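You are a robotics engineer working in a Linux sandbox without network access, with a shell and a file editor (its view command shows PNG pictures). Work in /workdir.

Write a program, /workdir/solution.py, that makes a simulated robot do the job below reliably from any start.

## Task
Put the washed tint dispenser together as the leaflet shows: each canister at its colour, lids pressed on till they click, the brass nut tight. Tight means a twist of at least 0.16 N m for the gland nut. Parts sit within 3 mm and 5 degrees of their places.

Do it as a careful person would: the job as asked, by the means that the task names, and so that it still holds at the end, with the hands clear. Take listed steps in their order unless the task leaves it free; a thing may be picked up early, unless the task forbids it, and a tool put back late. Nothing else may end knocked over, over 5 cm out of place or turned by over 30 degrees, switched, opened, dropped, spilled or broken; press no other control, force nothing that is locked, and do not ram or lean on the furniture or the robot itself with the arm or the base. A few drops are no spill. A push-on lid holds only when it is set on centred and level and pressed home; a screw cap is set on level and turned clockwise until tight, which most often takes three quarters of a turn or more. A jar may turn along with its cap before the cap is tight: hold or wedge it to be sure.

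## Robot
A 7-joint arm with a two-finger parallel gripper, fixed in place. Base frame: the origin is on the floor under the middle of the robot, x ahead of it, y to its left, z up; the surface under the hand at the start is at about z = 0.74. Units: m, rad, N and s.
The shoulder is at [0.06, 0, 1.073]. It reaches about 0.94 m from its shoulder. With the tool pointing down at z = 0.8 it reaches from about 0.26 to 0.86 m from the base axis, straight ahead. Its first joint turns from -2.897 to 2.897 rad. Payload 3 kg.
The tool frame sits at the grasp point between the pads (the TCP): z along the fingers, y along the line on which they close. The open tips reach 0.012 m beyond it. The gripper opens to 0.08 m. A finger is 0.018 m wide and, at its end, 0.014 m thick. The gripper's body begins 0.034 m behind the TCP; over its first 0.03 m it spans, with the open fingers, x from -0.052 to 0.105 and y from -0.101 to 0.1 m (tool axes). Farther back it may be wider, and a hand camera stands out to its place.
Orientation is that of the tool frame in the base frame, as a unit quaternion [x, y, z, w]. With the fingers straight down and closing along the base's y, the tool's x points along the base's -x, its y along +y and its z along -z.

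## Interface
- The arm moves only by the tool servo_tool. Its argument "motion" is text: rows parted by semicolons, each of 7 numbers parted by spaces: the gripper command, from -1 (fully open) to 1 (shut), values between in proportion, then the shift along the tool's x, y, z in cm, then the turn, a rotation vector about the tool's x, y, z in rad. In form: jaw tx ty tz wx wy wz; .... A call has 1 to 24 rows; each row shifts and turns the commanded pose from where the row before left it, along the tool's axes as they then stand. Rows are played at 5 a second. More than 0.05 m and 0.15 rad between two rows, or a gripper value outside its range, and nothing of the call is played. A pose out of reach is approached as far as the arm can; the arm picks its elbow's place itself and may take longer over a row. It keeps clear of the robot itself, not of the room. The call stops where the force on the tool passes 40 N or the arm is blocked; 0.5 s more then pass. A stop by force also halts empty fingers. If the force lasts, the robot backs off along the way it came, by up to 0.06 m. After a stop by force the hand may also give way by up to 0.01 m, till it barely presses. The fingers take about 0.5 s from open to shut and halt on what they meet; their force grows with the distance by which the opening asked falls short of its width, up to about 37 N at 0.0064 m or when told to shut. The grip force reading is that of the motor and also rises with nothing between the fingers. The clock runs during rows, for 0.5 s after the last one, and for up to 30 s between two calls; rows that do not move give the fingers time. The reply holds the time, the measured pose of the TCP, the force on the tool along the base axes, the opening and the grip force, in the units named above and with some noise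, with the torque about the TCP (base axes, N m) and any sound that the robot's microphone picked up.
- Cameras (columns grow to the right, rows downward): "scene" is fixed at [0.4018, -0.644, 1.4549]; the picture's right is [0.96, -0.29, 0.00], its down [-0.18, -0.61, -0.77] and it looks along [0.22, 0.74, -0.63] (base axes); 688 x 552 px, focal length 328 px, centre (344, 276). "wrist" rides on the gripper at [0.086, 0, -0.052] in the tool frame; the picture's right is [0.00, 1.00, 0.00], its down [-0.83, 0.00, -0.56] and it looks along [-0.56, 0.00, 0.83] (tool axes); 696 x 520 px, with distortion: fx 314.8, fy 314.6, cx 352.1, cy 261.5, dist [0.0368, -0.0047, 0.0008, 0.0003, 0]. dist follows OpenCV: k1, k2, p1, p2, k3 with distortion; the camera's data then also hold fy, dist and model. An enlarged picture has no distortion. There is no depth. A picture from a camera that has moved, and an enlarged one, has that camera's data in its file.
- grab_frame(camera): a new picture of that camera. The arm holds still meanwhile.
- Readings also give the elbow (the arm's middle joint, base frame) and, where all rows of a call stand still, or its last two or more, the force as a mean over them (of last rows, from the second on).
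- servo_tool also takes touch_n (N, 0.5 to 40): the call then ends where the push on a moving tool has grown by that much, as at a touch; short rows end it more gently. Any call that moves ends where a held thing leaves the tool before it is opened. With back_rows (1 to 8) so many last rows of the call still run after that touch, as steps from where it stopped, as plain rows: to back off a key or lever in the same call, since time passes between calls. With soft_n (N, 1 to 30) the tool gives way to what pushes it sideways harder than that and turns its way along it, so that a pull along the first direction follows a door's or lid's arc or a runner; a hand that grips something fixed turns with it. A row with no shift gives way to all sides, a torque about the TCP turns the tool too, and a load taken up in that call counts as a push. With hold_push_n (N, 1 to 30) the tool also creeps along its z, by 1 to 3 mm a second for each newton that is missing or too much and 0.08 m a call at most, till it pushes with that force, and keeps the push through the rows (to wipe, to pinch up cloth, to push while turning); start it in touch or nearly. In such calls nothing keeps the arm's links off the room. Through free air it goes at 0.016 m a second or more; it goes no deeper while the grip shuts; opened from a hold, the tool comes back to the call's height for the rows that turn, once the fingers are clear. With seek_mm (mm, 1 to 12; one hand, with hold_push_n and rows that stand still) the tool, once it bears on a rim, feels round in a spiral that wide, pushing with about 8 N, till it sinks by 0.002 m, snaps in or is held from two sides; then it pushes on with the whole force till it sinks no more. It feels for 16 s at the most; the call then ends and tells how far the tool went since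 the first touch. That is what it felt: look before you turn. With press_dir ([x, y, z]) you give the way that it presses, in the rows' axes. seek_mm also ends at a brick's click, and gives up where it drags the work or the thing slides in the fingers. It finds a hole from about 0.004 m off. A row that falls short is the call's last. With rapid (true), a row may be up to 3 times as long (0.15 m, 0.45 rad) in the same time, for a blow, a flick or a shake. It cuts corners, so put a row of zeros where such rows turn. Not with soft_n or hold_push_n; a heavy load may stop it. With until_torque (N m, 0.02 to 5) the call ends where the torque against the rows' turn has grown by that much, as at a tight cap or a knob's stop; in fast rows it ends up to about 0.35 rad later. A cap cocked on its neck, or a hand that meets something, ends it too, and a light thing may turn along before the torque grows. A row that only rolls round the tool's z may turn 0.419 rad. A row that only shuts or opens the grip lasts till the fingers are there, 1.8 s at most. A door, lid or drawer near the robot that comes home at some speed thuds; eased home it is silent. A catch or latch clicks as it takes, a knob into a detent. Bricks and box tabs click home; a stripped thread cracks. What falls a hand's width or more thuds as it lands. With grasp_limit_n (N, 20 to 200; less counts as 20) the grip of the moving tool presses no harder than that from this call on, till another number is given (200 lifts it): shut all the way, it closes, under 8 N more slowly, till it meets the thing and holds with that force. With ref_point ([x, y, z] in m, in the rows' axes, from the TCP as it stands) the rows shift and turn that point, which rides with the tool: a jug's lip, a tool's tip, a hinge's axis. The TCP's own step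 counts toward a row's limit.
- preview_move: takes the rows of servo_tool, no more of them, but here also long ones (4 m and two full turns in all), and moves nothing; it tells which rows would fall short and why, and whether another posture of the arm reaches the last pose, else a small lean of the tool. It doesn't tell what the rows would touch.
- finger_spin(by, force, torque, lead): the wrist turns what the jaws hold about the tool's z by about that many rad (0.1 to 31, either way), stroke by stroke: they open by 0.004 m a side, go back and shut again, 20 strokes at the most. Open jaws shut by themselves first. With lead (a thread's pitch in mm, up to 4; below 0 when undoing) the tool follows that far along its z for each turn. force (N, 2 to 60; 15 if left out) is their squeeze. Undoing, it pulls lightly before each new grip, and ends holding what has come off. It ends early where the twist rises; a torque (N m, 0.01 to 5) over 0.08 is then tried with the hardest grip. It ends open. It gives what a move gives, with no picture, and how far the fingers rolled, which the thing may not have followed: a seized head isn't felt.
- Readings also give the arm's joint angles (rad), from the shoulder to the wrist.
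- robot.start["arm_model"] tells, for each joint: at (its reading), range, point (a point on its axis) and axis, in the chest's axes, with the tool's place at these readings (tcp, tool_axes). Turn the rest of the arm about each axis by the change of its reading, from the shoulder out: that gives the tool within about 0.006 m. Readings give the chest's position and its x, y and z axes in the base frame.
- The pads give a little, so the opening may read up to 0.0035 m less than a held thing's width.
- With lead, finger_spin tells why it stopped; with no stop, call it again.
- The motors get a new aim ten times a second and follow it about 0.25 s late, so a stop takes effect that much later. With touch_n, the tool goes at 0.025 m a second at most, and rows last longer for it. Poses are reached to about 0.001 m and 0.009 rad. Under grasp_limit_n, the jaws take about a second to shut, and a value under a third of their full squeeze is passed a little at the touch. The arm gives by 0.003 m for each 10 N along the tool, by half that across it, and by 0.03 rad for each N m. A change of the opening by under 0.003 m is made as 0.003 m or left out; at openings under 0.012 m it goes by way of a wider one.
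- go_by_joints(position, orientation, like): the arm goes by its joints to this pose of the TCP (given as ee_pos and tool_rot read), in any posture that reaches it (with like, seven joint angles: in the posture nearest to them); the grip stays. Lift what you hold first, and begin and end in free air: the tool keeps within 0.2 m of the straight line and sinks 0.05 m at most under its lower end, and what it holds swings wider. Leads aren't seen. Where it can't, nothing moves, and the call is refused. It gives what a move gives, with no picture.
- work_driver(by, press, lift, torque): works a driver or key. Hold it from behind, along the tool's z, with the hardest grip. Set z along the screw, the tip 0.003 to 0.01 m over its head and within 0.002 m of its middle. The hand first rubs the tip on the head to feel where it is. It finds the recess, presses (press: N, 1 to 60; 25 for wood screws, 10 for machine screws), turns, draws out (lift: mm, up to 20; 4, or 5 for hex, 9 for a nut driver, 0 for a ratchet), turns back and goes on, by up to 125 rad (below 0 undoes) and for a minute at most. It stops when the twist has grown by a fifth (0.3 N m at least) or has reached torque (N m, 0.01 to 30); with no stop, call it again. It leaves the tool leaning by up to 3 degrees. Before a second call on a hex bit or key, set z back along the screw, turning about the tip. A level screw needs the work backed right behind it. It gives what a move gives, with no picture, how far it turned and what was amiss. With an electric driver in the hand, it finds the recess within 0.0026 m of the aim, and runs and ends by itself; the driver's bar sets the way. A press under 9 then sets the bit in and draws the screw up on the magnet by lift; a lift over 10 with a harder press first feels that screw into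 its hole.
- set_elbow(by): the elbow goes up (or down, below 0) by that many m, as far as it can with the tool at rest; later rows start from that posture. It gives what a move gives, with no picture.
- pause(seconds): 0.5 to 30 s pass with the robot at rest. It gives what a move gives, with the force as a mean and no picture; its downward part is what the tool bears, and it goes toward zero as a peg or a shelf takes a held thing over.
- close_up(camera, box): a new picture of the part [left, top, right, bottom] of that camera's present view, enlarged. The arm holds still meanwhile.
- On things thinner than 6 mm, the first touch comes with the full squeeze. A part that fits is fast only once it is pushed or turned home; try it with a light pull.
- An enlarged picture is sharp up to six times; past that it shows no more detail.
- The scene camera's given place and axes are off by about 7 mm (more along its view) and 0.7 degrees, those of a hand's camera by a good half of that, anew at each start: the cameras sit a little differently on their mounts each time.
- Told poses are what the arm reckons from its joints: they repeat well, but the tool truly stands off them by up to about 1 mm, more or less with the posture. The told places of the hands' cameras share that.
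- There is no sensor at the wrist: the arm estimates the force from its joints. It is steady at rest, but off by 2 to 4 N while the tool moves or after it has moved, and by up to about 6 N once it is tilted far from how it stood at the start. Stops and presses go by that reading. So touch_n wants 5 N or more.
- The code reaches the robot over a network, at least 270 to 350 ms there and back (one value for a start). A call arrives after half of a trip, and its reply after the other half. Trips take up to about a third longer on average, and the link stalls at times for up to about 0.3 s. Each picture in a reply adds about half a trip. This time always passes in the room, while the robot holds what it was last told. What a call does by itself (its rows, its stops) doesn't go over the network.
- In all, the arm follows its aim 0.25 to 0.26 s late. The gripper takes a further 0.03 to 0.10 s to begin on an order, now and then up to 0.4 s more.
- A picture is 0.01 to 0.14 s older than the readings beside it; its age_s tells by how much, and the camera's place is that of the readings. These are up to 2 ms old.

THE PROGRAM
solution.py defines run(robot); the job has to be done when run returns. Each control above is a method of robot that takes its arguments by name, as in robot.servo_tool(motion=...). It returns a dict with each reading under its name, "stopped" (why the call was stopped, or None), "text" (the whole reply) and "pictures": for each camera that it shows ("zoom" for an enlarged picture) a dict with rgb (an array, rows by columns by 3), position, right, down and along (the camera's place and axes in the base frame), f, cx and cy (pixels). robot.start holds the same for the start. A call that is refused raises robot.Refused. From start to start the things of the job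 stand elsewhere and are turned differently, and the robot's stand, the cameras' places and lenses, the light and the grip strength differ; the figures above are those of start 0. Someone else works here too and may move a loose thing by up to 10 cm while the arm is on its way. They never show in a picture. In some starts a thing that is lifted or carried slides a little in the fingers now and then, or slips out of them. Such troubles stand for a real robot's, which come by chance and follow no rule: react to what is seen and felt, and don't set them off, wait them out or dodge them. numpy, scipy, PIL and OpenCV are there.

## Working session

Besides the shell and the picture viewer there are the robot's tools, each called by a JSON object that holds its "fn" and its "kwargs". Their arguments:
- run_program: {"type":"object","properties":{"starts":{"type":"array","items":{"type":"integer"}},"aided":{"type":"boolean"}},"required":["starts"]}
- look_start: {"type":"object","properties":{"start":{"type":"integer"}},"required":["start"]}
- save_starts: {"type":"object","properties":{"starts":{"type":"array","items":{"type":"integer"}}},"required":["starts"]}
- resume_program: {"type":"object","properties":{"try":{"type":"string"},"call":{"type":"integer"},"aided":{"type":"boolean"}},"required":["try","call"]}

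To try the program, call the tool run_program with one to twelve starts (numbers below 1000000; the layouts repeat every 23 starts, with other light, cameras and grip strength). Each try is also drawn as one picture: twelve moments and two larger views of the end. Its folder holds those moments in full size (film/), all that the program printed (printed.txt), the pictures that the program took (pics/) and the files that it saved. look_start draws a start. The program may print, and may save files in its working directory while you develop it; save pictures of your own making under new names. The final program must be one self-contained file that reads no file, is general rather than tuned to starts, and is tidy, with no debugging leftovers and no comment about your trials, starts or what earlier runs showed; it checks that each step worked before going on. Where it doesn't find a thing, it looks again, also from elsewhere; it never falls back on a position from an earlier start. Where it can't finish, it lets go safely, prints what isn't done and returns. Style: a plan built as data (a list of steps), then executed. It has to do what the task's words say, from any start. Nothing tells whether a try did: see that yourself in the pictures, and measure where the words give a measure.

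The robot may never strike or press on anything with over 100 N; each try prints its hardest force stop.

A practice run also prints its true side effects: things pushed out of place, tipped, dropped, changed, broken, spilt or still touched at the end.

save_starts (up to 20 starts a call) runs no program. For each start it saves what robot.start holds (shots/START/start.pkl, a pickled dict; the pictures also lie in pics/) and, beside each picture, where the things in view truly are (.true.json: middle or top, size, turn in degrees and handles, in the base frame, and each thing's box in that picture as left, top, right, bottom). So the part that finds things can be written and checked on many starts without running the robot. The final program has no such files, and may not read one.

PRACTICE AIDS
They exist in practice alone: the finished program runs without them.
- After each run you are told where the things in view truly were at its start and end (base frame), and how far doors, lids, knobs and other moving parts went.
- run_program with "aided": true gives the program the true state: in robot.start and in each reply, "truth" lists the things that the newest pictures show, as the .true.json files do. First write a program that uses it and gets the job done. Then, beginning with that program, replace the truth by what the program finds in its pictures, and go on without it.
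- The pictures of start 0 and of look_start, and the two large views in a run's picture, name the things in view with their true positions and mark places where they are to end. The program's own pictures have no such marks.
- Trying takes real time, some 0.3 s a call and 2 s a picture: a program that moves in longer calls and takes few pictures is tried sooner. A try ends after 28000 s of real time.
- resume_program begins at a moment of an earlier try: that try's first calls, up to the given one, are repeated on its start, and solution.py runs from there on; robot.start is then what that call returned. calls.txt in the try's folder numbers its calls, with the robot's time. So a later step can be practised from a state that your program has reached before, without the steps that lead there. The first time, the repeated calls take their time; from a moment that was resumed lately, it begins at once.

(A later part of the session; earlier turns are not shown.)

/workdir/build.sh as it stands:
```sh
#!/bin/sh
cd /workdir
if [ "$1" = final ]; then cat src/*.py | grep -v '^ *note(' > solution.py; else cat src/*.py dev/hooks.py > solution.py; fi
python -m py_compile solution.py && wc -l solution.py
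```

```bash
cd /workdir; cat src/e_bench.py; cat dev/resume.py dev/r8.py dev/hooks.py; tail -3 solution.py
```

```text
# ---------------------------------------------------------------- what is known of the table

SEATS = {**RING_ALONG, 'barrel': BARREL_ALONG}
DECK_ALONG, DECK_HALF_WIDTH = (-0.182, 0.108), 0.04
SPOUT_END = 0.063
WORKPLACE = 0.47      # how far out in front of the dispenser the table is taken to go
STRAY_PROOF = 0.42    # share of the outline that has to show of a part out of its pose
CLOSE_VIEWS = ((-1.2, 0.0, 0.96), (0.0, 0.35, 0.97), (0.0, -0.35, 0.97), (1.2, 0.0, 0.96))    # turn, tilt, height
SURVEY = ([(along, 0.27, 0.0, -0.2) for along in np.linspace(-0.25, 0.3, 4)]                    # along, out, turn, tilt
          + [(along, 0.09, 0.0, -0.1) for along in np.linspace(0.36, -0.3, 7)]
          + [(along, -0.03, np.pi, -0.45) for along in np.linspace(-0.28, 0.38, 6)])


class Bench:
    """The dispenser, the parts and the other things on the table, as the hand's camera finds them."""

    def __init__(self, arm):
        self.arm, self.mount = arm, np.zeros(7)
        self.parts, self.fixed = [], []
        self.blocked, self.vacant = [], []    # places where a part could not be set down, and where one was expected in vain
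        self.origin = self.angle = self.grey = self.corner = self.clutter = None

    def spot(self, along, out=0.0, z=DECK):
        """A place by its distance along the row of rings and out in front of it."""
        return at_height(self.origin + along * heading(self.angle) + out * heading(self.angle + np.pi / 2), z)

    def along_and_out(self, point):
        return (point - self.origin) @ heading(self.angle), (point - self.origin) @ heading(self.angle + np.pi / 2)

    def look(self):
        readings = self.arm.read(self.arm.robot.pause(seconds=0.5))
        return View({**readings, **self.arm.robot.grab_frame(camera='wrist')}, self.mount)

    def look_from(self, point, turn, tilt):
        self.arm.travel(point, azimuth(point) + turn, tilt)
        return self.look()

    def look_at(self, point, turn, tilt, z):
        yaw = azimuth(point) + turn
        self.arm.travel(vantage(point, yaw, tilt, z), yaw, tilt)
        return self.look()

    def find_dispenser(self):
        for way in (None, 0.0, 0.7, -0.7, 1.3, -1.3):
            view = View(self.arm.robot.start, self.mount) if way is None else self.look_from(0.42 * heading(way) + 1.12 * UP, 0, 0)
            _, centre, _ = spot_dispenser(view, (0.55, 0.1), 0.6)
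            view = self.look_at(centre, 0, -0.1, 1.06)
            score, self.origin, self.angle = spot_dispenser(view, centre, 0.2)
            if score > 2:
                return view
        raise Trouble('the dispenser was not found')

    def survey(self):
        """Finds the dispenser, calibrates the camera on it, and maps the parts and whatever else stands about."""
        views = [self.find_dispenser()]
        views += [self.look_at(self.spot(-0.04), *pose) for pose in CLOSE_VIEWS]
        self.arm.travel(at_height(self.arm.aim, TRAVEL), self.arm.yaw, self.arm.tilt)
        views += [self.look_from(self.spot(along, out, 1.07), turn, tilt) for along, out, turn, tilt in SURVEY]
        self.digest(views)
        self.arm.height_error = self.mount[6]
        self.arm.read(self.arm.reply)
        self.arm.aim_here()

    def digest(self, views):
        for _ in range(2):
            numbers, share = calibrate(views, self.origin, self.angle)
            self.origin, self.angle, self.mount = at_height(numbers, DECK), numbers[2], numbers[3:]
            for view in views:
                view.remount(self.mount)
        if share < 0.4:
            raise Trouble('the dispenser does not look as it should')
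        plain = [self.spot(along, out) for along in (-0.125, -0.115) for out in (-0.025, -0.01, 0.01, 0.025)]
        self.grey = np.median([view.tint(plain) for view in views[:5]], 0)
        self.fixed = [(self.spot(along), 0.030, DECK + RING_HEIGHT) for along in RING_ALONG.values()]
        self.fixed += [(self.spot(BARREL_ALONG, out), 0.0045, DECK + 0.035) for out in np.linspace(0.015, SPOUT_END, 17)]
        self.fixed += [(self.spot(BARREL_ALONG), 0.0135, DECK + 0.07)]
        sighted = {(part.kind, *part.foot.round(2)): part for view in views for part in self.notice(view)}
        note('SURVEY', share, len(self.parts), len(sighted), *(f'{p.kind.name}{np.round(self.along_and_out(p.foot), 2)}' for p in self.parts if len(self.parts) != 11))
        self.map_clutter(views, [*self.fixed, *(column for part in sighted.values() for column in part.columns())])

    def map_clutter(self, views, columns):
        """Maps all but the deck and the known columns. The tips of slender things show only faintly, so less proof does there."""
        self.corner = self.origin[:2] - MAP_CELL * MAP_CELLS / 2
        heights, faint = relief(views, columns, self.corner, MAP_CELLS, MAP_CELL)
        heights[(heights < TABLE + 0.008) | (heights < cv2.dilate(self.height_map(self.fixed), np.ones((7, 7))) + 0.02)] = 0
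        heights = cv2.dilate(heights, np.ones((3, 3)))
        heights *= patch_sizes(heights > 0) > 30
        slender = patch_sizes(heights > TABLE + 0.04) < 150
        self.clutter = cv2.dilate(np.maximum(heights, cv2.dilate(faint, np.ones((3, 3))) * slender), np.ones((3, 3)))

    def height_map(self, columns):
        """The deck and these columns as heights over the table's plan."""
        def cell(point):
            return tuple(np.int32(np.rint(16 * (point[:2] - self.corner) / MAP_CELL))[::-1])

        heights = np.zeros((MAP_CELLS, MAP_CELLS), np.float32)
        corners = [self.spot(along, side * DECK_HALF_WIDTH) for along, side in zip(np.repeat(DECK_ALONG, 2), (-1, 1, 1, -1))]
        cv2.fillPoly(heights, [np.array([cell(corner) for corner in corners])], DECK, shift=4)
        for middle, radius, top in sorted(columns, key=lambda column: column[2]):
            cv2.circle(heights, cell(middle), int(16 * radius / MAP_CELL), float(top), -1, shift=4)
        return heights

    def room(self, without, seat=None):
        """The room for a hand that handles a part; at a seat, what stands in that seat is left out."""
        columns = [*self.fixed, *(column for part in self.parts if part is not without for column in part.columns())]
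        heights = self.height_map([column for column in columns if seat is None or apart(column[0], seat) > 0.008])
        return Room(np.maximum(heights, self.clutter), self.corner)

    def free_spots(self, room):
        """The places in front of the dispenser that have most room round them."""
        spots = np.array([self.spot(along, out, TABLE) for along in np.arange(-0.15, 0.21, 0.05) for out in np.arange(0.15, 0.41, 0.05)])
        spots = spots[[0.36 < apart(spot, SHOULDER) < 0.68 and all(apart(spot, other) > 0.08 for other in self.blocked) for spot in spots]]
        free = np.minimum(room.free_round(spots), WORKPLACE - self.along_and_out(spots)[1])
        return [spots[index] for index in np.argsort(-free)[:5] if free[index] > 0.06]

    def on_deck(self, point):
        along, out = self.along_and_out(point)
        return DECK_ALONG[0] < along < DECK_ALONG[1] and abs(out) < DECK_HALF_WIDTH

    def way_out(self, part):
        """The level shift that takes a part out from under the spout."""
        _, out = self.along_and_out(part.foot)
        away = part.foot - self.spot(BARREL_ALONG, min(out, SPOUT_END) - 0.002, part.foot[2])
        lack = max(radius for radius, *_ in part.kind.shape.drums) + 0.011 - np.linalg.norm(away)
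        return away / np.linalg.norm(away) * max(lack, 0) * (out > 0)

    def screens(self, spot):
        """The known things that may hide one that stands at a spot."""
        return [piece for part in self.parts if 0.02 < apart(part.middle, spot) < 0.15 for piece in part.pieces()]

    def in_sight(self, view, part):
        """Whether a view ought to show a good deal of a part, and of its sign."""
        return all(len(outline(view, shape, part.foot, part.axes, self.screens(part.middle))[0]) > least
                   for shape, least in ((part.kind.shape, 60), (part.kind.sign or part.kind.shape, 45)))

    def locate(self, views, part):
        """A loose part as views show it near its place, and the share of its outline that was met."""
        def moved(numbers):
            *shift, turn, lean = np.pad(numbers, (0, 5 - len(numbers)))
            return Part(part.kind, part.foot + shift, way=part.way + turn, lean=part.lean + lean)

        spread = (0.004, 0.004, 0.002, 0.05, 0.04) if part.on_side else (0.003, 0.003)
        numbers, share = fit(views, lambda numbers, _: moved(numbers).pieces(), np.zeros(len(spread)), spread,
                             (0.004, 0.004, *REACHES) if part.stray else REACHES, self.screens(part.middle))
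        return moved(numbers), share

    def relocate(self, view, part):
        """As locate, but from several guesses for a part that may have rolled or whose two rims are easily mixed up."""
        reach = 0.005 if part.stray else 0.002 * part.kind.upturned
        nudges = [0, *(reach * heading(angle) for angle in range(6) if reach)]
        return max((self.locate([view], replace(part, foot=part.foot + nudge)) for nudge in nudges), key=lambda entry: entry[1])

    def orient(self, part):
        """Looks along a lying canister to tell its mouth from its bottom."""
        def slant(turn):
            yaw = azimuth(spot) + turn
            eye = drawn_in(vantage(spot, yaw, 0, TRAVEL), yaw, 0) + attitude(yaw, 0) @ CAMERA_PLACE
            return abs((eye - spot) @ heading(part.way)) - 0.01 * abs(turn)

        spot = at_height(part.middle, TABLE)
        view = self.look_at(spot, max(TURNS[4:-4], key=slant), 0, TRAVEL)
        away, towards = sorted((part, part.reversed()), key=lambda guess: np.linalg.norm(guess.foot - view.eye))
        part.update(towards if self.relocate(view, towards)[0].gapes(view) else away)

    def sign_share(self, views, part):
        sign, others = part.kind.sign or part.kind.shape, [*part.pieces(), *self.screens(part.middle)]
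        return fit(views, lambda foot, _: [(sign, foot, part.axes)], part.foot, (1e-5,) * 3, (0.0006,), others)[1]

    def seen_at(self, part, view):
        """Where a view shows a part on its seat, at whatever height, or None."""
        around = [(Shape(((radius, 0, top - DECK),)), middle, EYE)
                  for middle, radius, top in self.fixed if apart(middle, part.foot) < 0.008]
        others = [*self.screens(part.foot), *around, (part.kind.guide, at_height(part.foot, DECK), EYE)]
        fits = [fit([view], lambda foot, _: [(part.kind.shape, foot, EYE)], part.foot + rise * UP, (0.002, 0.002, 0.003), others=others)
                for rise in (0, -0.003, 0.003, -0.006, 0.006)]
        foot, share = max(fits, key=lambda entry: entry[1] - 10 * abs(entry[0][2] - part.foot[2]))
        note('sits', share, foot - part.foot)
        return foot if share > 0.5 and apart(foot, part.foot) < 0.003 else None

    def sightings(self, part):
        """Where a part shows on its seat from one side after another."""
        return (self.seen_at(part, self.look_at(part.foot, turn, tilt, z)) for turn, tilt, z in CLOSE_VIEWS)

    def standing(self, view, kinds):
        """The places where a view shows the marks of these kinds, as parts."""
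        middle, maps = view.eye + 0.2 * view.axes[:, 2], {}
        for kind in kinds:
            z, radii, plain = kind.mark
            points = grid(middle, 0.24, TABLE + z)
            score = maps[kind.mark] = maps[kind.mark] if kind.mark in maps else roundness(view, points, radii)[0]
            for near in points[(score > 0.3) & (score == cv2.dilate(score, np.ones((15, 15))))]:
                tint = view.tint(near + circle(plain)) - self.grey
                if apart(tint, kind.tint) < kind.tint[2] and not self.on_deck(near):
                    yield Part.standing(kind, near)

    def lying(self, views, kind, spot, lean):
        """The different parts of this kind and lean that the edges near a spot trace best."""
        points, shifts, guesses = grid(spot, 0.15, Part.lying(kind, spot, 0, lean).middle[2]), np.arange(-34, 35, 2), []
        grains = [gaussian_filter(edge_grain(view, points)[0], 0.8) for view in views]
        for way in np.radians(np.arange(0, 360, 5)):
            piece = Part.lying(kind, spot, way, lean).pieces()[0]
            score = sum(likeness(view, *piece, points, grain, shifts) for view, grain in zip(views, grains)) / len(views)
            shift = CELL * np.array([*shifts[list(np.unravel_index(score.argmax(), score.shape))], 0])
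            guesses.append((score.max(), Part.lying(kind, spot + shift, way, lean)))
        best = []
        for score, part in sorted(guesses, key=lambda guess: -guess[0]):
            if score > 0.24 and all(apart(part.middle, other.middle) > 0.02 or np.cos(part.way - other.way) < 0 for other in best):
                best.append(part)
        return best[:6]

    def letdowns(self, part):
        return sum(apart(part.middle, spot) < 0.02 for spot in self.vacant)

    def stray(self, views, kind):
        """The likeliest part of this kind that has fallen over or stands without its stand, or None."""
        def facing(spot):
            clear = (view for view in views if view.inside(view.project(spot)) and not behind_fingers(view, spot[None])[0])
            return sorted(clear, key=lambda view: apart(view.eye, spot))[:5]

        def rated(guesses):
            for guess in guesses:
                near = facing(guess.middle)
                if len(near) > 1 and room.free_round(guess.middle[None])[0] > 0:
                    part, share = self.locate(near, guess)
                    tint = (np.median([view.tint(part.back()) for view in near], 0) - self.grey) / FLANK_TINT
                    note('stray', part.middle, part.way, part.lean, share, self.sign_share(near, part), tint)
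                    if share > STRAY_PROOF and apart(tint, part.kind.tint) < part.kind.tint[2]:
                        yield share - 0.1 * self.letdowns(part), part

        room = self.room(None)
        spots = [at_height(self.origin[:2] + shift, TABLE) for shift in product(np.arange(-7, 8) * 0.09, repeat=2)]
        spots = [spot for spot in spots if all(abs(np.subtract(self.along_and_out(spot), (0, 0.15))) < (0.42, 0.37)) and facing(spot)]
        found = list(rated(part for view in views if kind.stand for part in self.standing(view, [bare(kind)])))
        for lean in kind.fall.leans:
            if not any(share > 0.6 for share, _ in found):
                found += rated(part for spot in spots for part in self.lying(facing(spot), bare(kind), spot, lean))
        return max(found, key=lambda entry: entry[0], default=(0, None))[1]

    def proven(self, view, part, share):
        kind = part.kind
        if part.stray:
            return share > STRAY_PROOF
        return (share > kind.proof and self.sign_share([view], part) > kind.sign_proof
                and (kind.shape is not CANISTER or part.gapes(view) != kind.upturned))

    def notice(self, view):
        """Brings the list of loose parts up to date with a view. Returns the parts that it shows."""
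        due = [part for part in self.parts if not part.seat and apart(part.middle, view.eye) < 0.16 and self.in_sight(view, part)]
        for part in due:
            part.doubt += 1
        guesses = [*self.standing(view, (*KINDS.values(), *UPTURNED)), *(part for part in self.parts if part.stray or part in due)]
        found = [(share, part) for part, share in (self.relocate(view, guess) for guess in guesses) if self.proven(view, part, share)]
        for _, part in sorted(found, key=lambda entry: (entry[1].kind.upturned, entry[0])):
            self.parts = [other for other in self.parts if other.seat or apart(other.middle, part.middle) > 0.03] + [part]
        self.parts = [part for part in self.parts if part.doubt < 2]
        return [part for _, part in found if part in self.parts]

    def search(self, kind):
        """Goes over the table again till a loose part of this kind shows, standing or else fallen."""
        views, doubtful = [], []
        for along, out, turn, tilt in SURVEY:
            views.append(self.look_from(self.spot(along, out, 1.07), turn, tilt))
            found = [part for part in self.notice(views[-1]) if part.kind.name == kind.name]
            doubtful += [part for part in found if self.letdowns(part)]
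            self.parts = [part for part in self.parts if part not in doubtful]
            if any(part in self.parts for part in found):
                return
        part = self.stray(views, kind) or min(doubtful, key=self.letdowns, default=None)
        if not part:
            raise Trouble('it was not found')
        self.parts.append(part)

def restore(robot, run, call):
    import glob
    d = pickle.load(open(glob.glob('/workdir/runs/' + run)[0] + '/log.pkl', 'rb'))
    robot.start['arm_model'] = d['model']
    job = Job(robot); B = job.bench; B.__dict__.update(d['bench']); B.clutter = B.clutter.astype(np.float32)
    if len(B.mount) == 6: B.mount = np.r_[B.mount, B.origin[2] - DECK]
    job.arm.height_error = B.mount[6]; job.arm.read(job.arm.reply); job.arm.aim_here()
    entry = [e for e in d['state'] if e[0] <= call][-1]; st = pickle.loads(entry[4])
    B.parts = [Part(KINDS[n], f, seat) for n, f, seat in st['parts']]
    index = [i for i, s in enumerate(PLAN) if (s.part, s.seat) == entry[2:4]][0]; kind = KINDS[entry[2]]
    if st['grip']: st['grip'].pop('side', 0)
    job.target = st['target']; job.grip = st['grip'] and Grip(**{**st['grip'], 'goal': st['grip']['goal'] and Part(kind, *st['grip']['goal'])}) if st['grip'] and 'goal' in st['grip'] else None; job.hold = st['hold'] and Hold(kind, *st['hold'])
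    if st['part'] is not None:
        job.part = ([p for p in B.parts if np.allclose(p.foot, st['part'])] or [Part(kind, st['part'])])[0]
    jaw = [float(kw['motion'].split()[0]) for n, kw, r in d['replies'][:call] if n == 'servo_tool'][-1]
    job.arm.opening = (1 - jaw) / 2 * FULL_OPENING
    JOB[:] = [job]
    return job, index, [a.__name__ for a in PLAN[index].actions].index(entry[1])
def go_on(job, index, first):
    step = PLAN[index]
    target = job.target
    class Keep(Job):
        target = property(lambda s: s._t, lambda s, v: setattr(s, "_t", target if v is None else v))
    job.__class__ = Keep; job.do(replace(step, actions=step.actions[first:])); target = job.target; job.__class__ = Job; job.target = target
    for step in PLAN[index + 1:]: job.do(step)
def _run(robot):
    run, call, mid, way = CASE
    job, index, first = restore(robot, run, call)
    job.target = None; job.hold = None; B = job.bench; B.clutter = pickle.load(open('/workdir/dev/clutter_%s.pkl' % run, 'rb'))
    B.parts = [p for p in B.parts if p.kind.name != 'yellow canister'] + [Part.lying(KINDS['yellow canister'], np.array([*mid, 0]), way, 1.57)]
    for step in PLAN[index:index + 1]: job.do(step)
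ATTEMPTS = 3


import pickle, traceback
LOG = open('log.txt', 'w'); REPLIES = []; STATE = []
def fmt(v):
    if isinstance(v, Hold): return '<%.1f %.1f %.1f t%.3f>' % (*(1000 * v.offset), v.tilt)
    if isinstance(v, np.ndarray): return '[' + ' '.join('%.1f' % (1000 * x) for x in v) + ']'
    if isinstance(v, (float, np.floating)): return '%.3f' % v if abs(v) > 0.1 else '%.4f' % v
    return str(v)[:110]
def note(*a): LOG.write('%d ' % len(REPLIES) + ' '.join(fmt(v) for v in a) + '\n'); LOG.flush()
class Spy:
    def __init__(s, robot): s.r = robot; s.start = robot.start; s.Refused = robot.Refused
    def __getattr__(s, name):
        def call(**kw):
            rep = getattr(s.r, name)(**kw)
            REPLIES.append((name, kw, {k: v for k, v in rep.items() if k not in ('pictures', 'text')}))
            if rep.get('heard'): note('HEARD', rep['heard'])
            return rep
        return call
def wrap(action):
    def inner(job, step):
        STATE.append((len(REPLIES), action.__name__, step.part, step.seat, pickle.dumps(dict(
            parts=[(p.kind.name, p.foot, p.seat) for p in job.bench.parts], poses=[(p.way, p.lean, p.kind is BARE_PLUNGER) for p in job.bench.parts], target=job.target, grip=job.grip and {**job.grip.__dict__, 'goal': job.grip.goal and (job.grip.goal.foot, job.grip.goal.seat)},
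            hold=job.hold and (job.hold.offset, job.hold.tilt), part=job.part and job.part.foot))))
        if action.__name__ == 'find': note('=====', step.part, step.seat)
        JOB[:] = [job]
        out = action(job, step)
        if action.__name__ == 'find':
            g = job.grip; note('grip', job.part.foot, 'cost %.2f h%.3f o%.3f t%.1f' % (g.cost, g.height, g.opening, g.tilt), 'turn %.1f %.1f' % (g.yaw - azimuth(job.part.foot), g.goal_yaw - azimuth(job.bench.spot(SEATS[step.seat]))))
        return out
    inner.__name__ = action.__name__
    return inner
JOB = []; WRAPPED = {}
for st in PLAN:
    for a in st.actions: WRAPPED.setdefault(a, wrap(a))
PLAN = [replace(st, actions=tuple(WRAPPED[a] for a in st.actions)) for st in PLAN]
MOVE_ASIDE = tuple(WRAPPED.get(a, a) for a in MOVE_ASIDE)
for a, w in WRAPPED.items(): setattr(Job, a.__name__, w)
_run = run
def run(robot):
    try: _run(Spy(robot))
    except Exception: print(traceback.format_exc()[-900:])
    finally:
        b = JOB[0].bench if JOB else None
        pickle.dump(dict(model=robot.start.get('arm_model'), replies=REPLIES, state=STATE, bench=b and dict(origin=b.origin, angle=b.angle, mount=b.mount, grey=b.grey, corner=b.corner, fixed=b.fixed, clutter=b.clutter.astype(np.float16))), open('log.pkl', 'wb'))
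    for step in PLAN[index:index + 1]: job.do(step)
ATTEMPTS = 3
ATTEMPTS=6; CASE=('057_start26',206,(0.512,0.790),1.42)
```

{"fn": "resume_program", "kwargs": {"try": "057_start26", "call": 206}}

```text
start 26: the program ran to its end; ended at 505 s after 66 calls; force stops 0; side effects: none; picture: runs/064_start26/film.png
truly, at the start (base frame, m): red tint canister middle [0.414, 0.617, 0.777], turned -34.0 degrees; stirring paddle middle [0.884, 0.361, 0.794], turned 88.0 degrees; yellow tint canister middle [0.521, 0.652, 0.777], turned -44.0 degrees; stirring paddle middle [0.649, 0.211, 0.794], turned -116.0 degrees; blue tint canister middle [0.478, 0.51, 0.777], turned -20.0 degrees; stirring paddle middle [0.54, 0.321, 0.794], turned -82.0 degrees; pump plunger middle [0.69, 0.307, 0.801], turned -32.0 degrees; canister lid middle [0.292, 0.433, 0.746], turned -133.0 degrees; canister lid middle [0.401, 0.309, 0.746], turned -124.0 degrees; canister lid middle [0.508, 0.406, 0.746], turned 107.0 degrees; gland nut middle [0.624, 0.437, 0.747], turned 123.0 degrees
truly, at the end (base frame, m): red tint canister middle [0.603, 0.549, 0.822], turned -48.0 degrees; stirring paddle middle [0.884, 0.361, 0.794], turned 88.0 degrees; yellow tint canister middle [0.511, 0.787, 0.765], turned -8.0 degrees; stirring paddle middle [0.649, 0.211, 0.794], turned -116.0 degrees; blue tint canister middle [0.478, 0.51, 0.777], turned -20.0 degrees; stirring paddle middle [0.54, 0.321, 0.794], turned -82.0 degrees; pump plunger middle [0.69, 0.307, 0.801], turned -32.0 degrees; canister lid middle [0.292, 0.433, 0.746], turned -133.0 degrees; canister lid middle [0.401, 0.309, 0.746], turned -124.0 degrees; canister lid middle [0.508, 0.406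, 0.746], turned 107.0 degrees; gland nut middle [0.624, 0.437, 0.747], turned 123.0 degrees; long post middle [0.4, 0.76, 0.811], turned -45.0 degrees; long post middle [0.357, 0.718, 0.811], turned -45.0 degrees; leaflet middle [0.755, 0.687, 0.873], turned -37.0 degrees; short post middle [0.315, 0.675, 0.783], turned -45.0 degrees; post holder middle [0.336, 0.697, 0.75], turned -45.0 degrees
yellow canister (yellow seat): there is no room to take it
yellow canister (yellow seat): there is no room to take it
yellow canister (yellow seat): there is no room to take it
yellow canister (yellow seat): there is no room to take it
yellow canister (yellow seat): there is no room to take it
yellow canister (yellow seat): there is no room to take it
Traceback (most recent call last):
  File "solution.py", line 1600, in run
    try: _run(Spy(robot))
         ~~~~^^^^^^^^^^^^
  File "solution.py", line 1636, in _run
    for step in PLAN[index:index + 1]: job.do(step)
                                       ~~~~~~^^^^^^
  File "solution.py", line 1516, in do
    raise Trouble('it failed again and again')
<run_path>.Trouble: it failed again and again
```

```bash
cd /workdir; cut -c1-220 runs/064_start26/log.txt | head -60
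```

```text
0 ===== yellow canister yellow
3 gapes blue canister 0.0000 1.481
3 gapes blue canister 3.142 1.507
3 gapes blue canister 0.0000 1.481
6 gapes yellow canister 1.565 0.0435
6 move yellow canister [512.4 790.2 763.1] 1.421 1.622 inf 0.0000 0.0000 0.0000
6 draw inf -0.664 -1.000 [507.7 759.4 789.7] [-16.5 -28.8 -0.0] [512.4 790.2 763.1] 1.421
6 TROUBLE there is no room to take it [521.5 610.6 1030.2]
12 gapes blue canister 0.0000 1.355
12 gapes blue canister 3.142 1.333
12 gapes blue canister 0.0000 1.357
12 ===== yellow canister yellow
15 gapes blue canister 0.0000 1.462
15 gapes blue canister 3.142 1.476
15 gapes blue canister 0.0000 1.461
18 gapes yellow canister 1.552 -0.0132
18 move yellow canister [512.6 790.5 762.6] 1.420 1.617 inf 0.0000 0.0000 0.0000
18 draw inf -0.664 -1.000 [507.9 759.5 789.1] [-16.5 -28.8 -0.0] [512.6 790.5 762.6] 1.420
18 TROUBLE there is no room to take it [521.2 611.0 1029.8]
24 gapes blue canister 0.0000 1.403
24 gapes blue canister 3.142 1.364
24 gapes blue canister 0.0000 1.403
24 ===== yellow canister yellow
27 gapes blue canister 0.0000 1.480
27 gapes blue canister 0.0000 1.480
30 gapes yellow canister 1.569 0.0226
30 move yellow canister [512.6 790.2 762.9] 1.415 1.631 inf 0.0000 0.0000 0.0000
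30 draw inf -0.664 -1.000 [507.8 759.7 789.8] [-16.7 -29.2 -0.0] [512.6 790.2 762.9] 1.415
30 TROUBLE there is no room to take it [521.6 610.7 1030.0]
36 gapes blue canister 0.0000 1.361
36 gapes blue canister 3.142 1.343
36 gapes blue canister 0.0000 1.361
36 ===== yellow canister yellow
39 gapes blue canister 0.0000 1.492
39 gapes blue canister 3.142 1.498
39 gapes blue canister 0.0000 1.492
42 gapes yellow canister 1.563 0.0090
42 move yellow canister [512.5 790.0 763.6] 1.414 1.634 inf 0.0000 0.0000 0.0000
42 draw inf -0.664 -1.000 [507.7 759.6 790.6] [-16.8 -29.3 -0.0] [512.5 790.0 763.6] 1.414
42 TROUBLE there is no room to take it [521.4 610.6 1029.8]
48 gapes blue canister 0.0000 1.386
48 gapes blue canister 3.142 1.368
48 gapes blue canister 0.0000 1.386
48 ===== yellow canister yellow
51 gapes blue canister 0.0000 1.478
51 gapes blue canister 0.0000 1.478
54 gapes yellow canister 1.549 0.0376
54 move yellow canister [512.3 789.7 764.0] 1.413 1.639 inf 0.0000 0.0000 0.0000
54 draw inf -0.664 -1.000 [507.5 759.4 791.1] [-16.8 -29.4 -0.0] [512.3 789.7 764.0] 1.413
54 TROUBLE there is no room to take it [520.9 610.0 1030.0]
60 gapes blue canister 0.0000 1.363
60 gapes blue canister 3.142 1.365
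60 gapes blue canister 0.0000 1.363
60 ===== yellow canister yellow
63 gapes blue canister 0.0000 1.471
63 gapes blue canister 0.0000 1.471
66 gapes yellow canister 1.551 0.0232
66 move yellow canister [512.1 789.7 764.0] 1.410 1.651 inf 0.0000 0.0000 0.0000
66 draw inf -0.663 -1.000 [507.3 759.7 791.5] [-16.9 -29.6 -0.0] [512.1 789.7 764.0] 1.410
66 TROUBLE there is no room to take it [521.4 610.4 1030.2]
```

View /workdir/runs/064_start26/film.png

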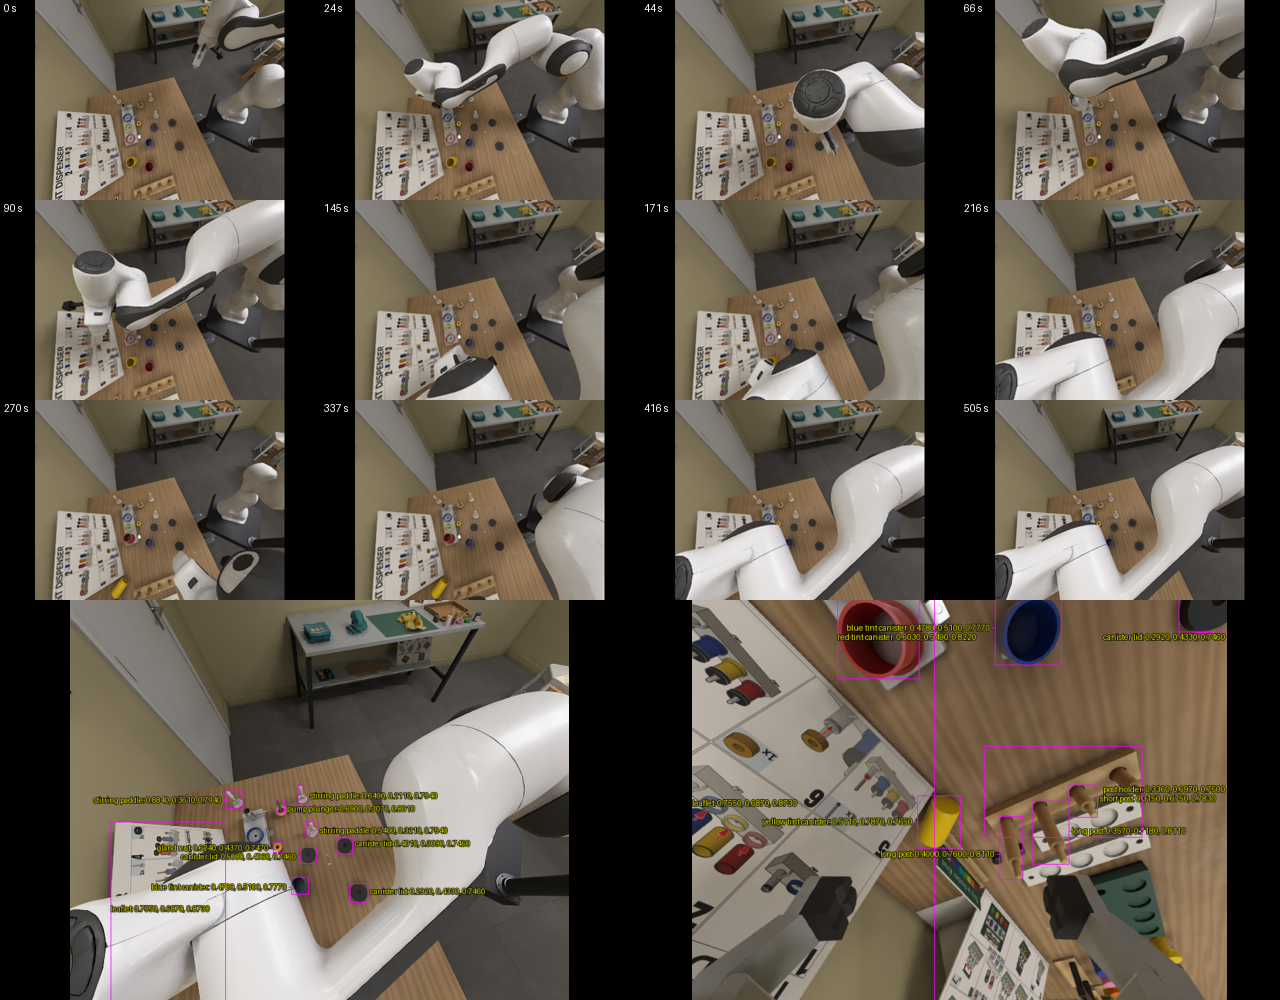

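```bash
cd /workdir; ./build.sh; cat dev/sum.sh
```

```text
1604 solution.py
#!/bin/sh
cd /workdir; for d in runs/$1_*; do echo "== $d"; grep -E "SURVEY|TROUBLE|REMEDY|move|set down|GAVE|thud" $d/log.txt | cut -c1-150 | head -${2:-12}; done
```

{"fn": "run_program", "kwargs": {"starts": [68,72,73,74,75,76,77,78]}}

```text
start 68: the program ran to its end; ended at 1150 s after 665 calls; force stops 0; side effects: none; picture: runs/065_start68/film.png
truly, at the start (base frame, m): red tint canister middle [0.845, 0.065, 0.777], turned -156.0 degrees; stirring paddle middle [0.492, 0.265, 0.794], turned 130.0 degrees; yellow tint canister middle [0.792, -0.181, 0.777], turned 26.0 degrees; stirring paddle middle [0.381, -0.055, 0.794], turned 72.0 degrees; blue tint canister middle [0.755, 0.1, 0.777], turned -74.0 degrees; stirring paddle middle [0.366, 0.243, 0.794], turned -163.0 degrees; pump plunger middle [0.442, 0.082, 0.801], turned -161.0 degrees; canister lid middle [0.856, 0.193, 0.746], turned -144.0 degrees; canister lid middle [0.569, 0.224, 0.746], turned 96.0 degrees; canister lid middle [0.542, 0.12, 0.746], turned -102.0 degrees; gland nut middle [0.445, 0.157, 0.747], turned -85.0 degrees; light switch rocker middle [0.15, -0.334, 1.193], turned to 7.0 degrees (shut -7.0, open 7.0); leaflet middle [0.492, -0.23, 0.873], turned -177.0 degrees
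truly, at the end (base frame, m): red tint canister middle [0.663, -0.016, 0.822], turned -162.0 degrees; stirring paddle middle [0.586, -0.015, 0.844], turned 97.0 degrees; yellow tint canister middle [0.586, -0.015, 0.822], turned -118.0 degrees; stirring paddle middle [0.663, -0.016, 0.844], turned 106.0 degrees; blue tint canister middle [0.513, -0.015, 0.822], turned -75.0 degrees; stirring paddle middle [0.512, -0.014, 0.844], turned 156.0 degrees; pump plunger middle [0.438, -0.015, 0.841], turned 161.0 degrees; canister lid middle [0.513, -0.015, 0.859], turned -153.0 degrees; canister lid middle [0.587, -0.015, 0.859], turned 70.0 degrees; canister lid middle [0.663, -0.016, 0.858], turned -124.0 degrees; gland nut middle [0.438, -0.015, 0.852], turned -109.0 degrees; plunger holder middle [0.442, 0.082, 0.755], turned -161.0 degrees; leaflet middle [0.492, -0.23, 0.873], turned -177.0 degrees
truly, parts that move: light switch rocker turns from -7 (shut) to 7 (open) degrees: 7 at the start, 7 to 7 on the way, 7 at the end

start 72: the program ran to its end; ended at 1227 s after 711 calls; force stops 0; side effects: none; picture: runs/065_start72/film.png
truly, at the start (base frame, m): red tint canister middle [0.414, 0.617, 0.777], turned -34.0 degrees; stirring paddle middle [0.884, 0.361, 0.794], turned 88.0 degrees; yellow tint canister middle [0.521, 0.652, 0.777], turned -44.0 degrees; stirring paddle middle [0.649, 0.211, 0.794], turned -116.0 degrees; blue tint canister middle [0.478, 0.51, 0.777], turned -20.0 degrees; stirring paddle middle [0.54, 0.321, 0.794], turned -82.0 degrees; pump plunger middle [0.69, 0.307, 0.801], turned -32.0 degrees; canister lid middle [0.292, 0.433, 0.746], turned -133.0 degrees; canister lid middle [0.401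, 0.309, 0.746], turned -124.0 degrees; canister lid middle [0.508, 0.406, 0.746], turned 107.0 degrees; gland nut middle [0.624, 0.437, 0.747], turned 123.0 degrees; short post middle [0.272, 0.633, 0.783], turned -45.0 degrees; plunger holder middle [0.69, 0.307, 0.755], turned -32.0 degrees
truly, at the end (base frame, m): red tint canister middle [0.603, 0.549, 0.822], turned -48.0 degrees; stirring paddle middle [0.71, 0.444, 0.844], turned 53.0 degrees; yellow tint canister middle [0.657, 0.496, 0.822], turned -35.0 degrees; stirring paddle middle [0.656, 0.496, 0.844], turned -99.0 degrees; blue tint canister middle [0.71, 0.444, 0.822], turned 1.0 degrees; stirring paddle middle [0.602, 0.547, 0.844], turned -71.0 degrees; pump plunger middle [0.762, 0.391, 0.841], turned -28.0 degrees; canister lid middle [0.71, 0.444, 0.858], turned -131.0 degrees; canister lid middle [0.657, 0.496, 0.858], turned -104.0 degrees; canister lid middle [0.603, 0.549, 0.858], turned 126.0 degrees; gland nut middle [0.762, 0.391, 0.852], turned 174.0 degrees; plunger holder middle [0.69, 0.307, 0.755], turned -32.0 degrees; leaflet middle [0.755, 0.687, 0.873], turned -37.0 degrees
truly, parts that move: light switch rocker turns from -7 (shut) to 7 (open) degrees: 7 at the start, 7 to 7 on the way, 7 at the end

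start 73: the program ran to its end; ended at 1273 s after 707 calls; force stops 0; side effects: none; picture: runs/065_start73/film.png
truly, at the start (base frame, m): red tint canister middle [0.28, 0.663, 0.777], turned -53.0 degrees; stirring paddle middle [0.739, 0.296, 0.794], turned 154.0 degrees; yellow tint canister middle [0.479, 0.705, 0.777], turned -11.0 degrees; stirring paddle middle [0.518, 0.378, 0.794], turned 131.0 degrees; blue tint canister middle [0.396, 0.627, 0.777], turned -41.0 degrees; stirring paddle middle [0.517, 0.22, 0.794], turned 62.0 degrees; pump plunger middle [0.62, 0.235, 0.801], turned -44.0 degrees; canister lid middle [0.182, 0.523, 0.746], turned -27.0 degrees; canister lid middle [0.346, 0.557, 0.746], turned 151.0 degrees; canister lid middle [0.296, 0.394, 0.746], turned -93.0 degrees; gland nut middle [0.51, 0.469, 0.747], turned -98.0 degrees; short post middle [0.166, 0.668, 0.783], turned -45.0 degrees; short post middle [0.209, 0.711, 0.783], turned -45.0 degrees
truly, at the end (base frame, m): red tint canister middle [0.498, 0.585, 0.822], turned -71.0 degrees; stirring paddle middle [0.603, 0.478, 0.844], turned 173.0 degrees; yellow tint canister middle [0.55, 0.531, 0.822], turned 14.0 degrees; stirring paddle middle [0.498, 0.585, 0.844], turned 139.0 degrees; blue tint canister middle [0.603, 0.479, 0.822], turned -109.0 degrees; stirring paddle middle [0.55, 0.53, 0.844], turned 86.0 degrees; pump plunger middle [0.655, 0.427, 0.841], turned -34.0 degrees; canister lid middle [0.603, 0.479, 0.858], turned -40.0 degrees; canister lid middle [0.498, 0.585, 0.858], turned 164.0 degrees; canister lid middle [0.55, 0.531, 0.858], turned -68.0 degrees; gland nut middle [0.655, 0.426, 0.852], turned -57.0 degrees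; leaflet middle [0.797, 0.579, 0.873], turned -43.0 degrees; plunger holder middle [0.62, 0.235, 0.755], turned -44.0 degrees
blue canister (blue seat): it is no longer where it was
paddle (red seat): it slipped out of the fingers

start 74: the program ran to its end; ended at 1231 s after 717 calls; force stops 0; side effects: none; picture: runs/065_start74/film.png
truly, at the start (base frame, m): red tint canister middle [0.691, 0.116, 0.777], turned -102.0 degrees; stirring paddle middle [0.646, -0.332, 0.794], turned -149.0 degrees; yellow tint canister middle [0.836, 0.021, 0.777], turned -21.0 degrees; stirring paddle middle [0.72, -0.283, 0.794], turned 138.0 degrees; blue tint canister middle [0.707, -0.032, 0.777], turned -79.0 degrees; stirring paddle middle [0.581, -0.189, 0.794], turned 176.0 degrees; pump plunger middle [0.845, -0.386, 0.801], turned -80.0 degrees; canister lid middle [0.512, 0.021, 0.746], turned -70.0 degrees; canister lid middle [0.517, -0.109, 0.746], turned 41.0 degrees; canister lid middle [0.671, -0.159, 0.746], turned -27.0 degrees; gland nut middle [0.558, -0.261, 0.747], turned 105.0 degrees
truly, at the end (base frame, m): red tint canister middle [0.815, -0.088, 0.822], turned -119.0 degrees; stirring paddle middle [0.814, -0.239, 0.844], turned -134.0 degrees; yellow tint canister middle [0.815, -0.163, 0.822], turned -5.0 degrees; stirring paddle middle [0.814, -0.089, 0.844], turned 152.0 degrees; blue tint canister middle [0.815, -0.239, 0.822], turned -64.0 degrees; stirring paddle middle [0.814, -0.164, 0.844], turned -173.0 degrees; pump plunger middle [0.815, -0.312, 0.841], turned -94.0 degrees; canister lid middle [0.815, -0.239, 0.858], turned -52.0 degrees; canister lid middle [0.815, -0.163, 0.858], turned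 73.0 degrees; canister lid middle [0.815, -0.088, 0.858], turned 3.0 degrees; gland nut middle [0.815, -0.312, 0.852], turned 61.0 degrees; plunger holder middle [0.845, -0.386, 0.755], turned -80.0 degrees; leaflet middle [0.995, -0.186, 0.873], turned -92.0 degrees

start 75: the program ran to its end; ended at 110 s after 73 calls; force stops 0; side effects: none; picture: runs/065_start75/film.png
truly, at the start (base frame, m): red tint canister middle [0.637, 0.157, 0.777], turned -143.0 degrees; stirring paddle middle [0.565, -0.449, 0.794], turned -61.0 degrees; yellow tint canister middle [0.729, 0.041, 0.777], turned -138.0 degrees; stirring paddle middle [0.742, -0.325, 0.794], turned -15.0 degrees; blue tint canister middle [0.605, 0.046, 0.777], turned 124.0 degrees; stirring paddle middle [0.538, -0.274, 0.794], turned 90.0 degrees; pump plunger middle [0.643, -0.372, 0.801], turned -95.0 degrees; canister lid middle [0.448, 0.1, 0.746], turned -74.0 degrees; canister lid middle [0.441, -0.065, 0.746], turned -118.0 degrees; canister lid middle [0.608, -0.092, 0.746], turned 175.0 degrees; gland nut middle [0.476, -0.223, 0.747], turned -47.0 degrees; plunger holder middle [0.643, -0.372, 0.755], turned -95.0 degrees
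truly, at the end (base frame, m): red tint canister middle [0.637, 0.157, 0.777], turned -143.0 degrees; stirring paddle middle [0.565, -0.449, 0.794], turned -61.0 degrees; yellow tint canister middle [0.729, 0.041, 0.777], turned -138.0 degrees; stirring paddle middle [0.742, -0.325, 0.794], turned -15.0 degrees; blue tint canister middle [0.605, 0.046, 0.777], turned 124.0 degrees; stirring paddle middle [0.538, -0.274, 0.794], turned 90.0 degrees; pump plunger middle [0.643, -0.372, 0.801], turned -95.0 degrees; canister lid middle [0.448, 0.1, 0.746], turned -74.0 degrees; canister lid middle [0.441, -0.065, 0.746], turned -118.0 degrees; canister lid middle [0.608, -0.092, 0.746], turned 175.0 degrees; gland nut middle [0.476, -0.223, 0.747], turned -47.0 degrees; plunger holder middle [0.643, -0.372, 0.755], turned -95.0 degrees
Stopped: the dispenser does not look as it should. Not done: red canister (red seat), yellow canister (yellow seat), blue canister (blue seat), paddle (red seat), paddle (yellow seat), paddle (blue seat), lid (red seat), lid (yellow seat), lid (blue seat), plunger (barrel seat), nut (barrel seat).

start 76: the program ran to its end; ended at 1276 s after 688 calls; force stops 0; side effects: none; picture: runs/065_start76/film.png
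truly, at the start (base frame, m): red tint canister middle [0.672, 0.184, 0.777], turned 97.0 degrees; stirring paddle middle [0.62, -0.362, 0.794], turned -162.0 degrees; yellow tint canister middle [0.808, 0.143, 0.777], turned 163.0 degrees; stirring paddle middle [0.511, -0.245, 0.794], turned -81.0 degrees; blue tint canister middle [0.737, 0.064, 0.777], turned 92.0 degrees; stirring paddle middle [0.493, -0.401, 0.794], turned 165.0 degrees; pump plunger middle [0.622, -0.279, 0.801], turned -109.0 degrees; canister lid middle [0.595, 0.085, 0.746], turned 100.0 degrees; canister lid middle [0.491, 0.06, 0.746], turned -1.0 degrees; canister lid middle [0.582, -0.015, 0.746], turned -145.0 degrees; gland nut middle [0.585, -0.195, 0.747], turned -156.0 degrees; plunger holder middle [0.622, -0.279, 0.755], turned -109.0 degrees
truly, at the end (base frame, m): red tint canister middle [0.716, -0.038, 0.822], turned 70.0 degrees; stirring paddle middle [0.715, -0.039, 0.844], turned -100.0 degrees; yellow tint canister middle [0.715, -0.114, 0.822], turned -173.0 degrees; stirring paddle middle [0.713, -0.114, 0.844], turned -60.0 degrees; blue tint canister middle [0.715, -0.189, 0.822], turned 131.0 degrees; stirring paddle middle [0.715, -0.19, 0.844], turned -137.0 degrees; pump plunger middle [0.715, -0.262, 0.841], turned -107.0 degrees; canister lid middle [0.715, -0.114, 0.858], turned 111.0 degrees; canister lid middle [0.715, -0.189, 0.858], turned 13.0 degrees; canister lid middle [0.716, -0.038, 0.858], turned -132.0 degrees; gland nut middle [0.715, -0.262, 0.852], turned -120.0 degrees; plunger holder middle [0.622, -0.279, 0.755], turned -109.0 degrees; leaflet middle [0.916, -0.132, 0.873], turned -95.0 degrees
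truly, parts that move: light switch rocker turns from -7 (shut) to 7 (open) degrees: 7 at the start, 7 to 7 on the way, 7 at the end

start 77: the program ran to its end; ended at 371 s after 214 calls; force stops 0; side effects: none; picture: runs/065_start77/film.png
truly, at the start (base frame, m): red tint canister middle [0.511, 0.576, 0.777], turned 95.0 degrees; stirring paddle middle [0.639, 0.133, 0.794], turned -20.0 degrees; yellow tint canister middle [0.634, 0.658, 0.777], turned -128.0 degrees; stirring paddle middle [0.497, 0.293, 0.794], turned 84.0 degrees; blue tint canister middle [0.58, 0.504, 0.777], turned 159.0 degrees; stirring paddle middle [0.856, 0.042, 0.794], turned 28.0 degrees; pump plunger middle [0.714, 0.169, 0.801], turned -53.0 degrees; canister lid middle [0.39, 0.438, 0.746], turned 138.0 degrees; canister lid middle [0.517, 0.407, 0.746], turned 21.0 degrees; canister lid middle [0.605, 0.318, 0.746], turned 75.0 degrees; gland nut middle [0.686, 0.359, 0.747], turned -139.0 degrees; short post middle [0.343, 0.562, 0.783], turned -45.0 degrees; short post middle [0.385, 0.605, 0.783], turned -45.0 degrees; long post middle [0.428, 0.647, 0.811], turned -45.0 degrees
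truly, at the end (base frame, m): red tint canister middle [0.674, 0.478, 0.822], turned 80.0 degrees; stirring paddle middle [0.639, 0.133, 0.794], turned -20.0 degrees; yellow tint canister middle [0.681, 0.742, 0.777], turned -125.0 degrees; stirring paddle middle [0.497, 0.293, 0.794], turned 84.0 degrees; blue tint canister middle [0.58, 0.504, 0.777], turned 159.0 degrees; stirring paddle middle [0.856, 0.042, 0.794], turned 28.0 degrees; pump plunger middle [0.714, 0.169, 0.801], turned -53.0 degrees; canister lid middle [0.39, 0.438, 0.746], turned 138.0 degrees; canister lid middle [0.517, 0.407, 0.746], turned 21.0 degrees; canister lid middle [0.605, 0.318, 0.746], turned 75.0 degrees; gland nut middle [0.686, 0.359, 0.747], turned -139.0 degrees; long post middle [0.428, 0.647, 0.811], turned -45.0 degrees; long post middle [0.47, 0.689, 0.811], turned -45.0 degrees; short post middle [0.385, 0.605, 0.783], turned -45.0 degrees; short post middle [0.343, 0.562, 0.783], turned -45.0 degrees; post holder middle [0.407, 0.626, 0.75], turned -45.0 degrees
truly, parts that move: light switch rocker turns from -7 (shut) to 7 (open) degrees: 7 at the start, 7 to 7 on the way, 7 at the end
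yellow canister (yellow seat): it is no longer where it was
yellow canister (yellow seat): there is no room to take it
yellow canister (yellow seat): there is no room to take it
yellow canister (yellow seat): there is no room to take it
yellow canister (yellow seat): there is no room to take it
yellow canister (yellow seat): there is no room to take it
yellow canister (yellow seat): there is no room to take it
yellow canister (yellow seat): there is no room to take it
yellow canister (yellow seat): there is no room to take it
yellow canister (yellow seat): there is no room to take it
Stopped: it failed again and again. Not done: yellow canister (yellow seat), blue canister (blue seat), paddle (red seat), paddle (yellow seat), paddle (blue seat), lid (red seat), lid (yellow seat), lid (blue seat), plunger (barrel seat), nut (barrel seat).

start 78: the program ran to its end; ended at 1160 s after 678 calls; force stops 0; side effects: none; picture: runs/065_start78/film.png
truly, at the start (base frame, m): red tint canister middle [0.554, 0.708, 0.777], turned -116.0 degrees; stirring paddle middle [0.825, 0.222, 0.794], turned -78.0 degrees; yellow tint canister middle [0.475, 0.655, 0.777], turned 141.0 degrees; stirring paddle middle [0.601, 0.245, 0.794], turned 147.0 degrees; blue tint canister middle [0.493, 0.552, 0.777], turned -50.0 degrees; stirring paddle middle [0.604, 0.433, 0.794], turned -133.0 degrees; pump plunger middle [0.777, 0.321, 0.801], turned -67.0 degrees; canister lid middle [0.337, 0.437, 0.746], turned -21.0 degrees; canister lid middle [0.443, 0.413, 0.746], turned 108.0 degrees; canister lid middle [0.556, 0.351, 0.746], turned 8.0 degrees; gland nut middle [0.663, 0.298, 0.747], turned -178.0 degrees; short post middle [0.272, 0.633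, 0.783], turned -45.0 degrees
truly, at the end (base frame, m): red tint canister middle [0.604, 0.55, 0.822], turned 129.0 degrees; stirring paddle middle [0.71, 0.442, 0.844], turned -59.0 degrees; yellow tint canister middle [0.657, 0.496, 0.822], turned 147.0 degrees; stirring paddle middle [0.656, 0.495, 0.844], turned 164.0 degrees; blue tint canister middle [0.71, 0.444, 0.822], turned -14.0 degrees; stirring paddle middle [0.603, 0.549, 0.844], turned -115.0 degrees; pump plunger middle [0.762, 0.392, 0.841], turned -50.0 degrees; canister lid middle [0.71, 0.444, 0.858], turned -14.0 degrees; canister lid middle [0.657, 0.496, 0.858], turned 123.0 degrees; canister lid middle [0.604, 0.55, 0.858], turned 31.0 degrees; gland nut middle [0.762, 0.391, 0.852], turned -145.0 degrees; leaflet middle [0.863, 0.512, 0.873], turned -49.0 degrees; plunger holder middle [0.777, 0.321, 0.755], turned -67.0 degrees
```

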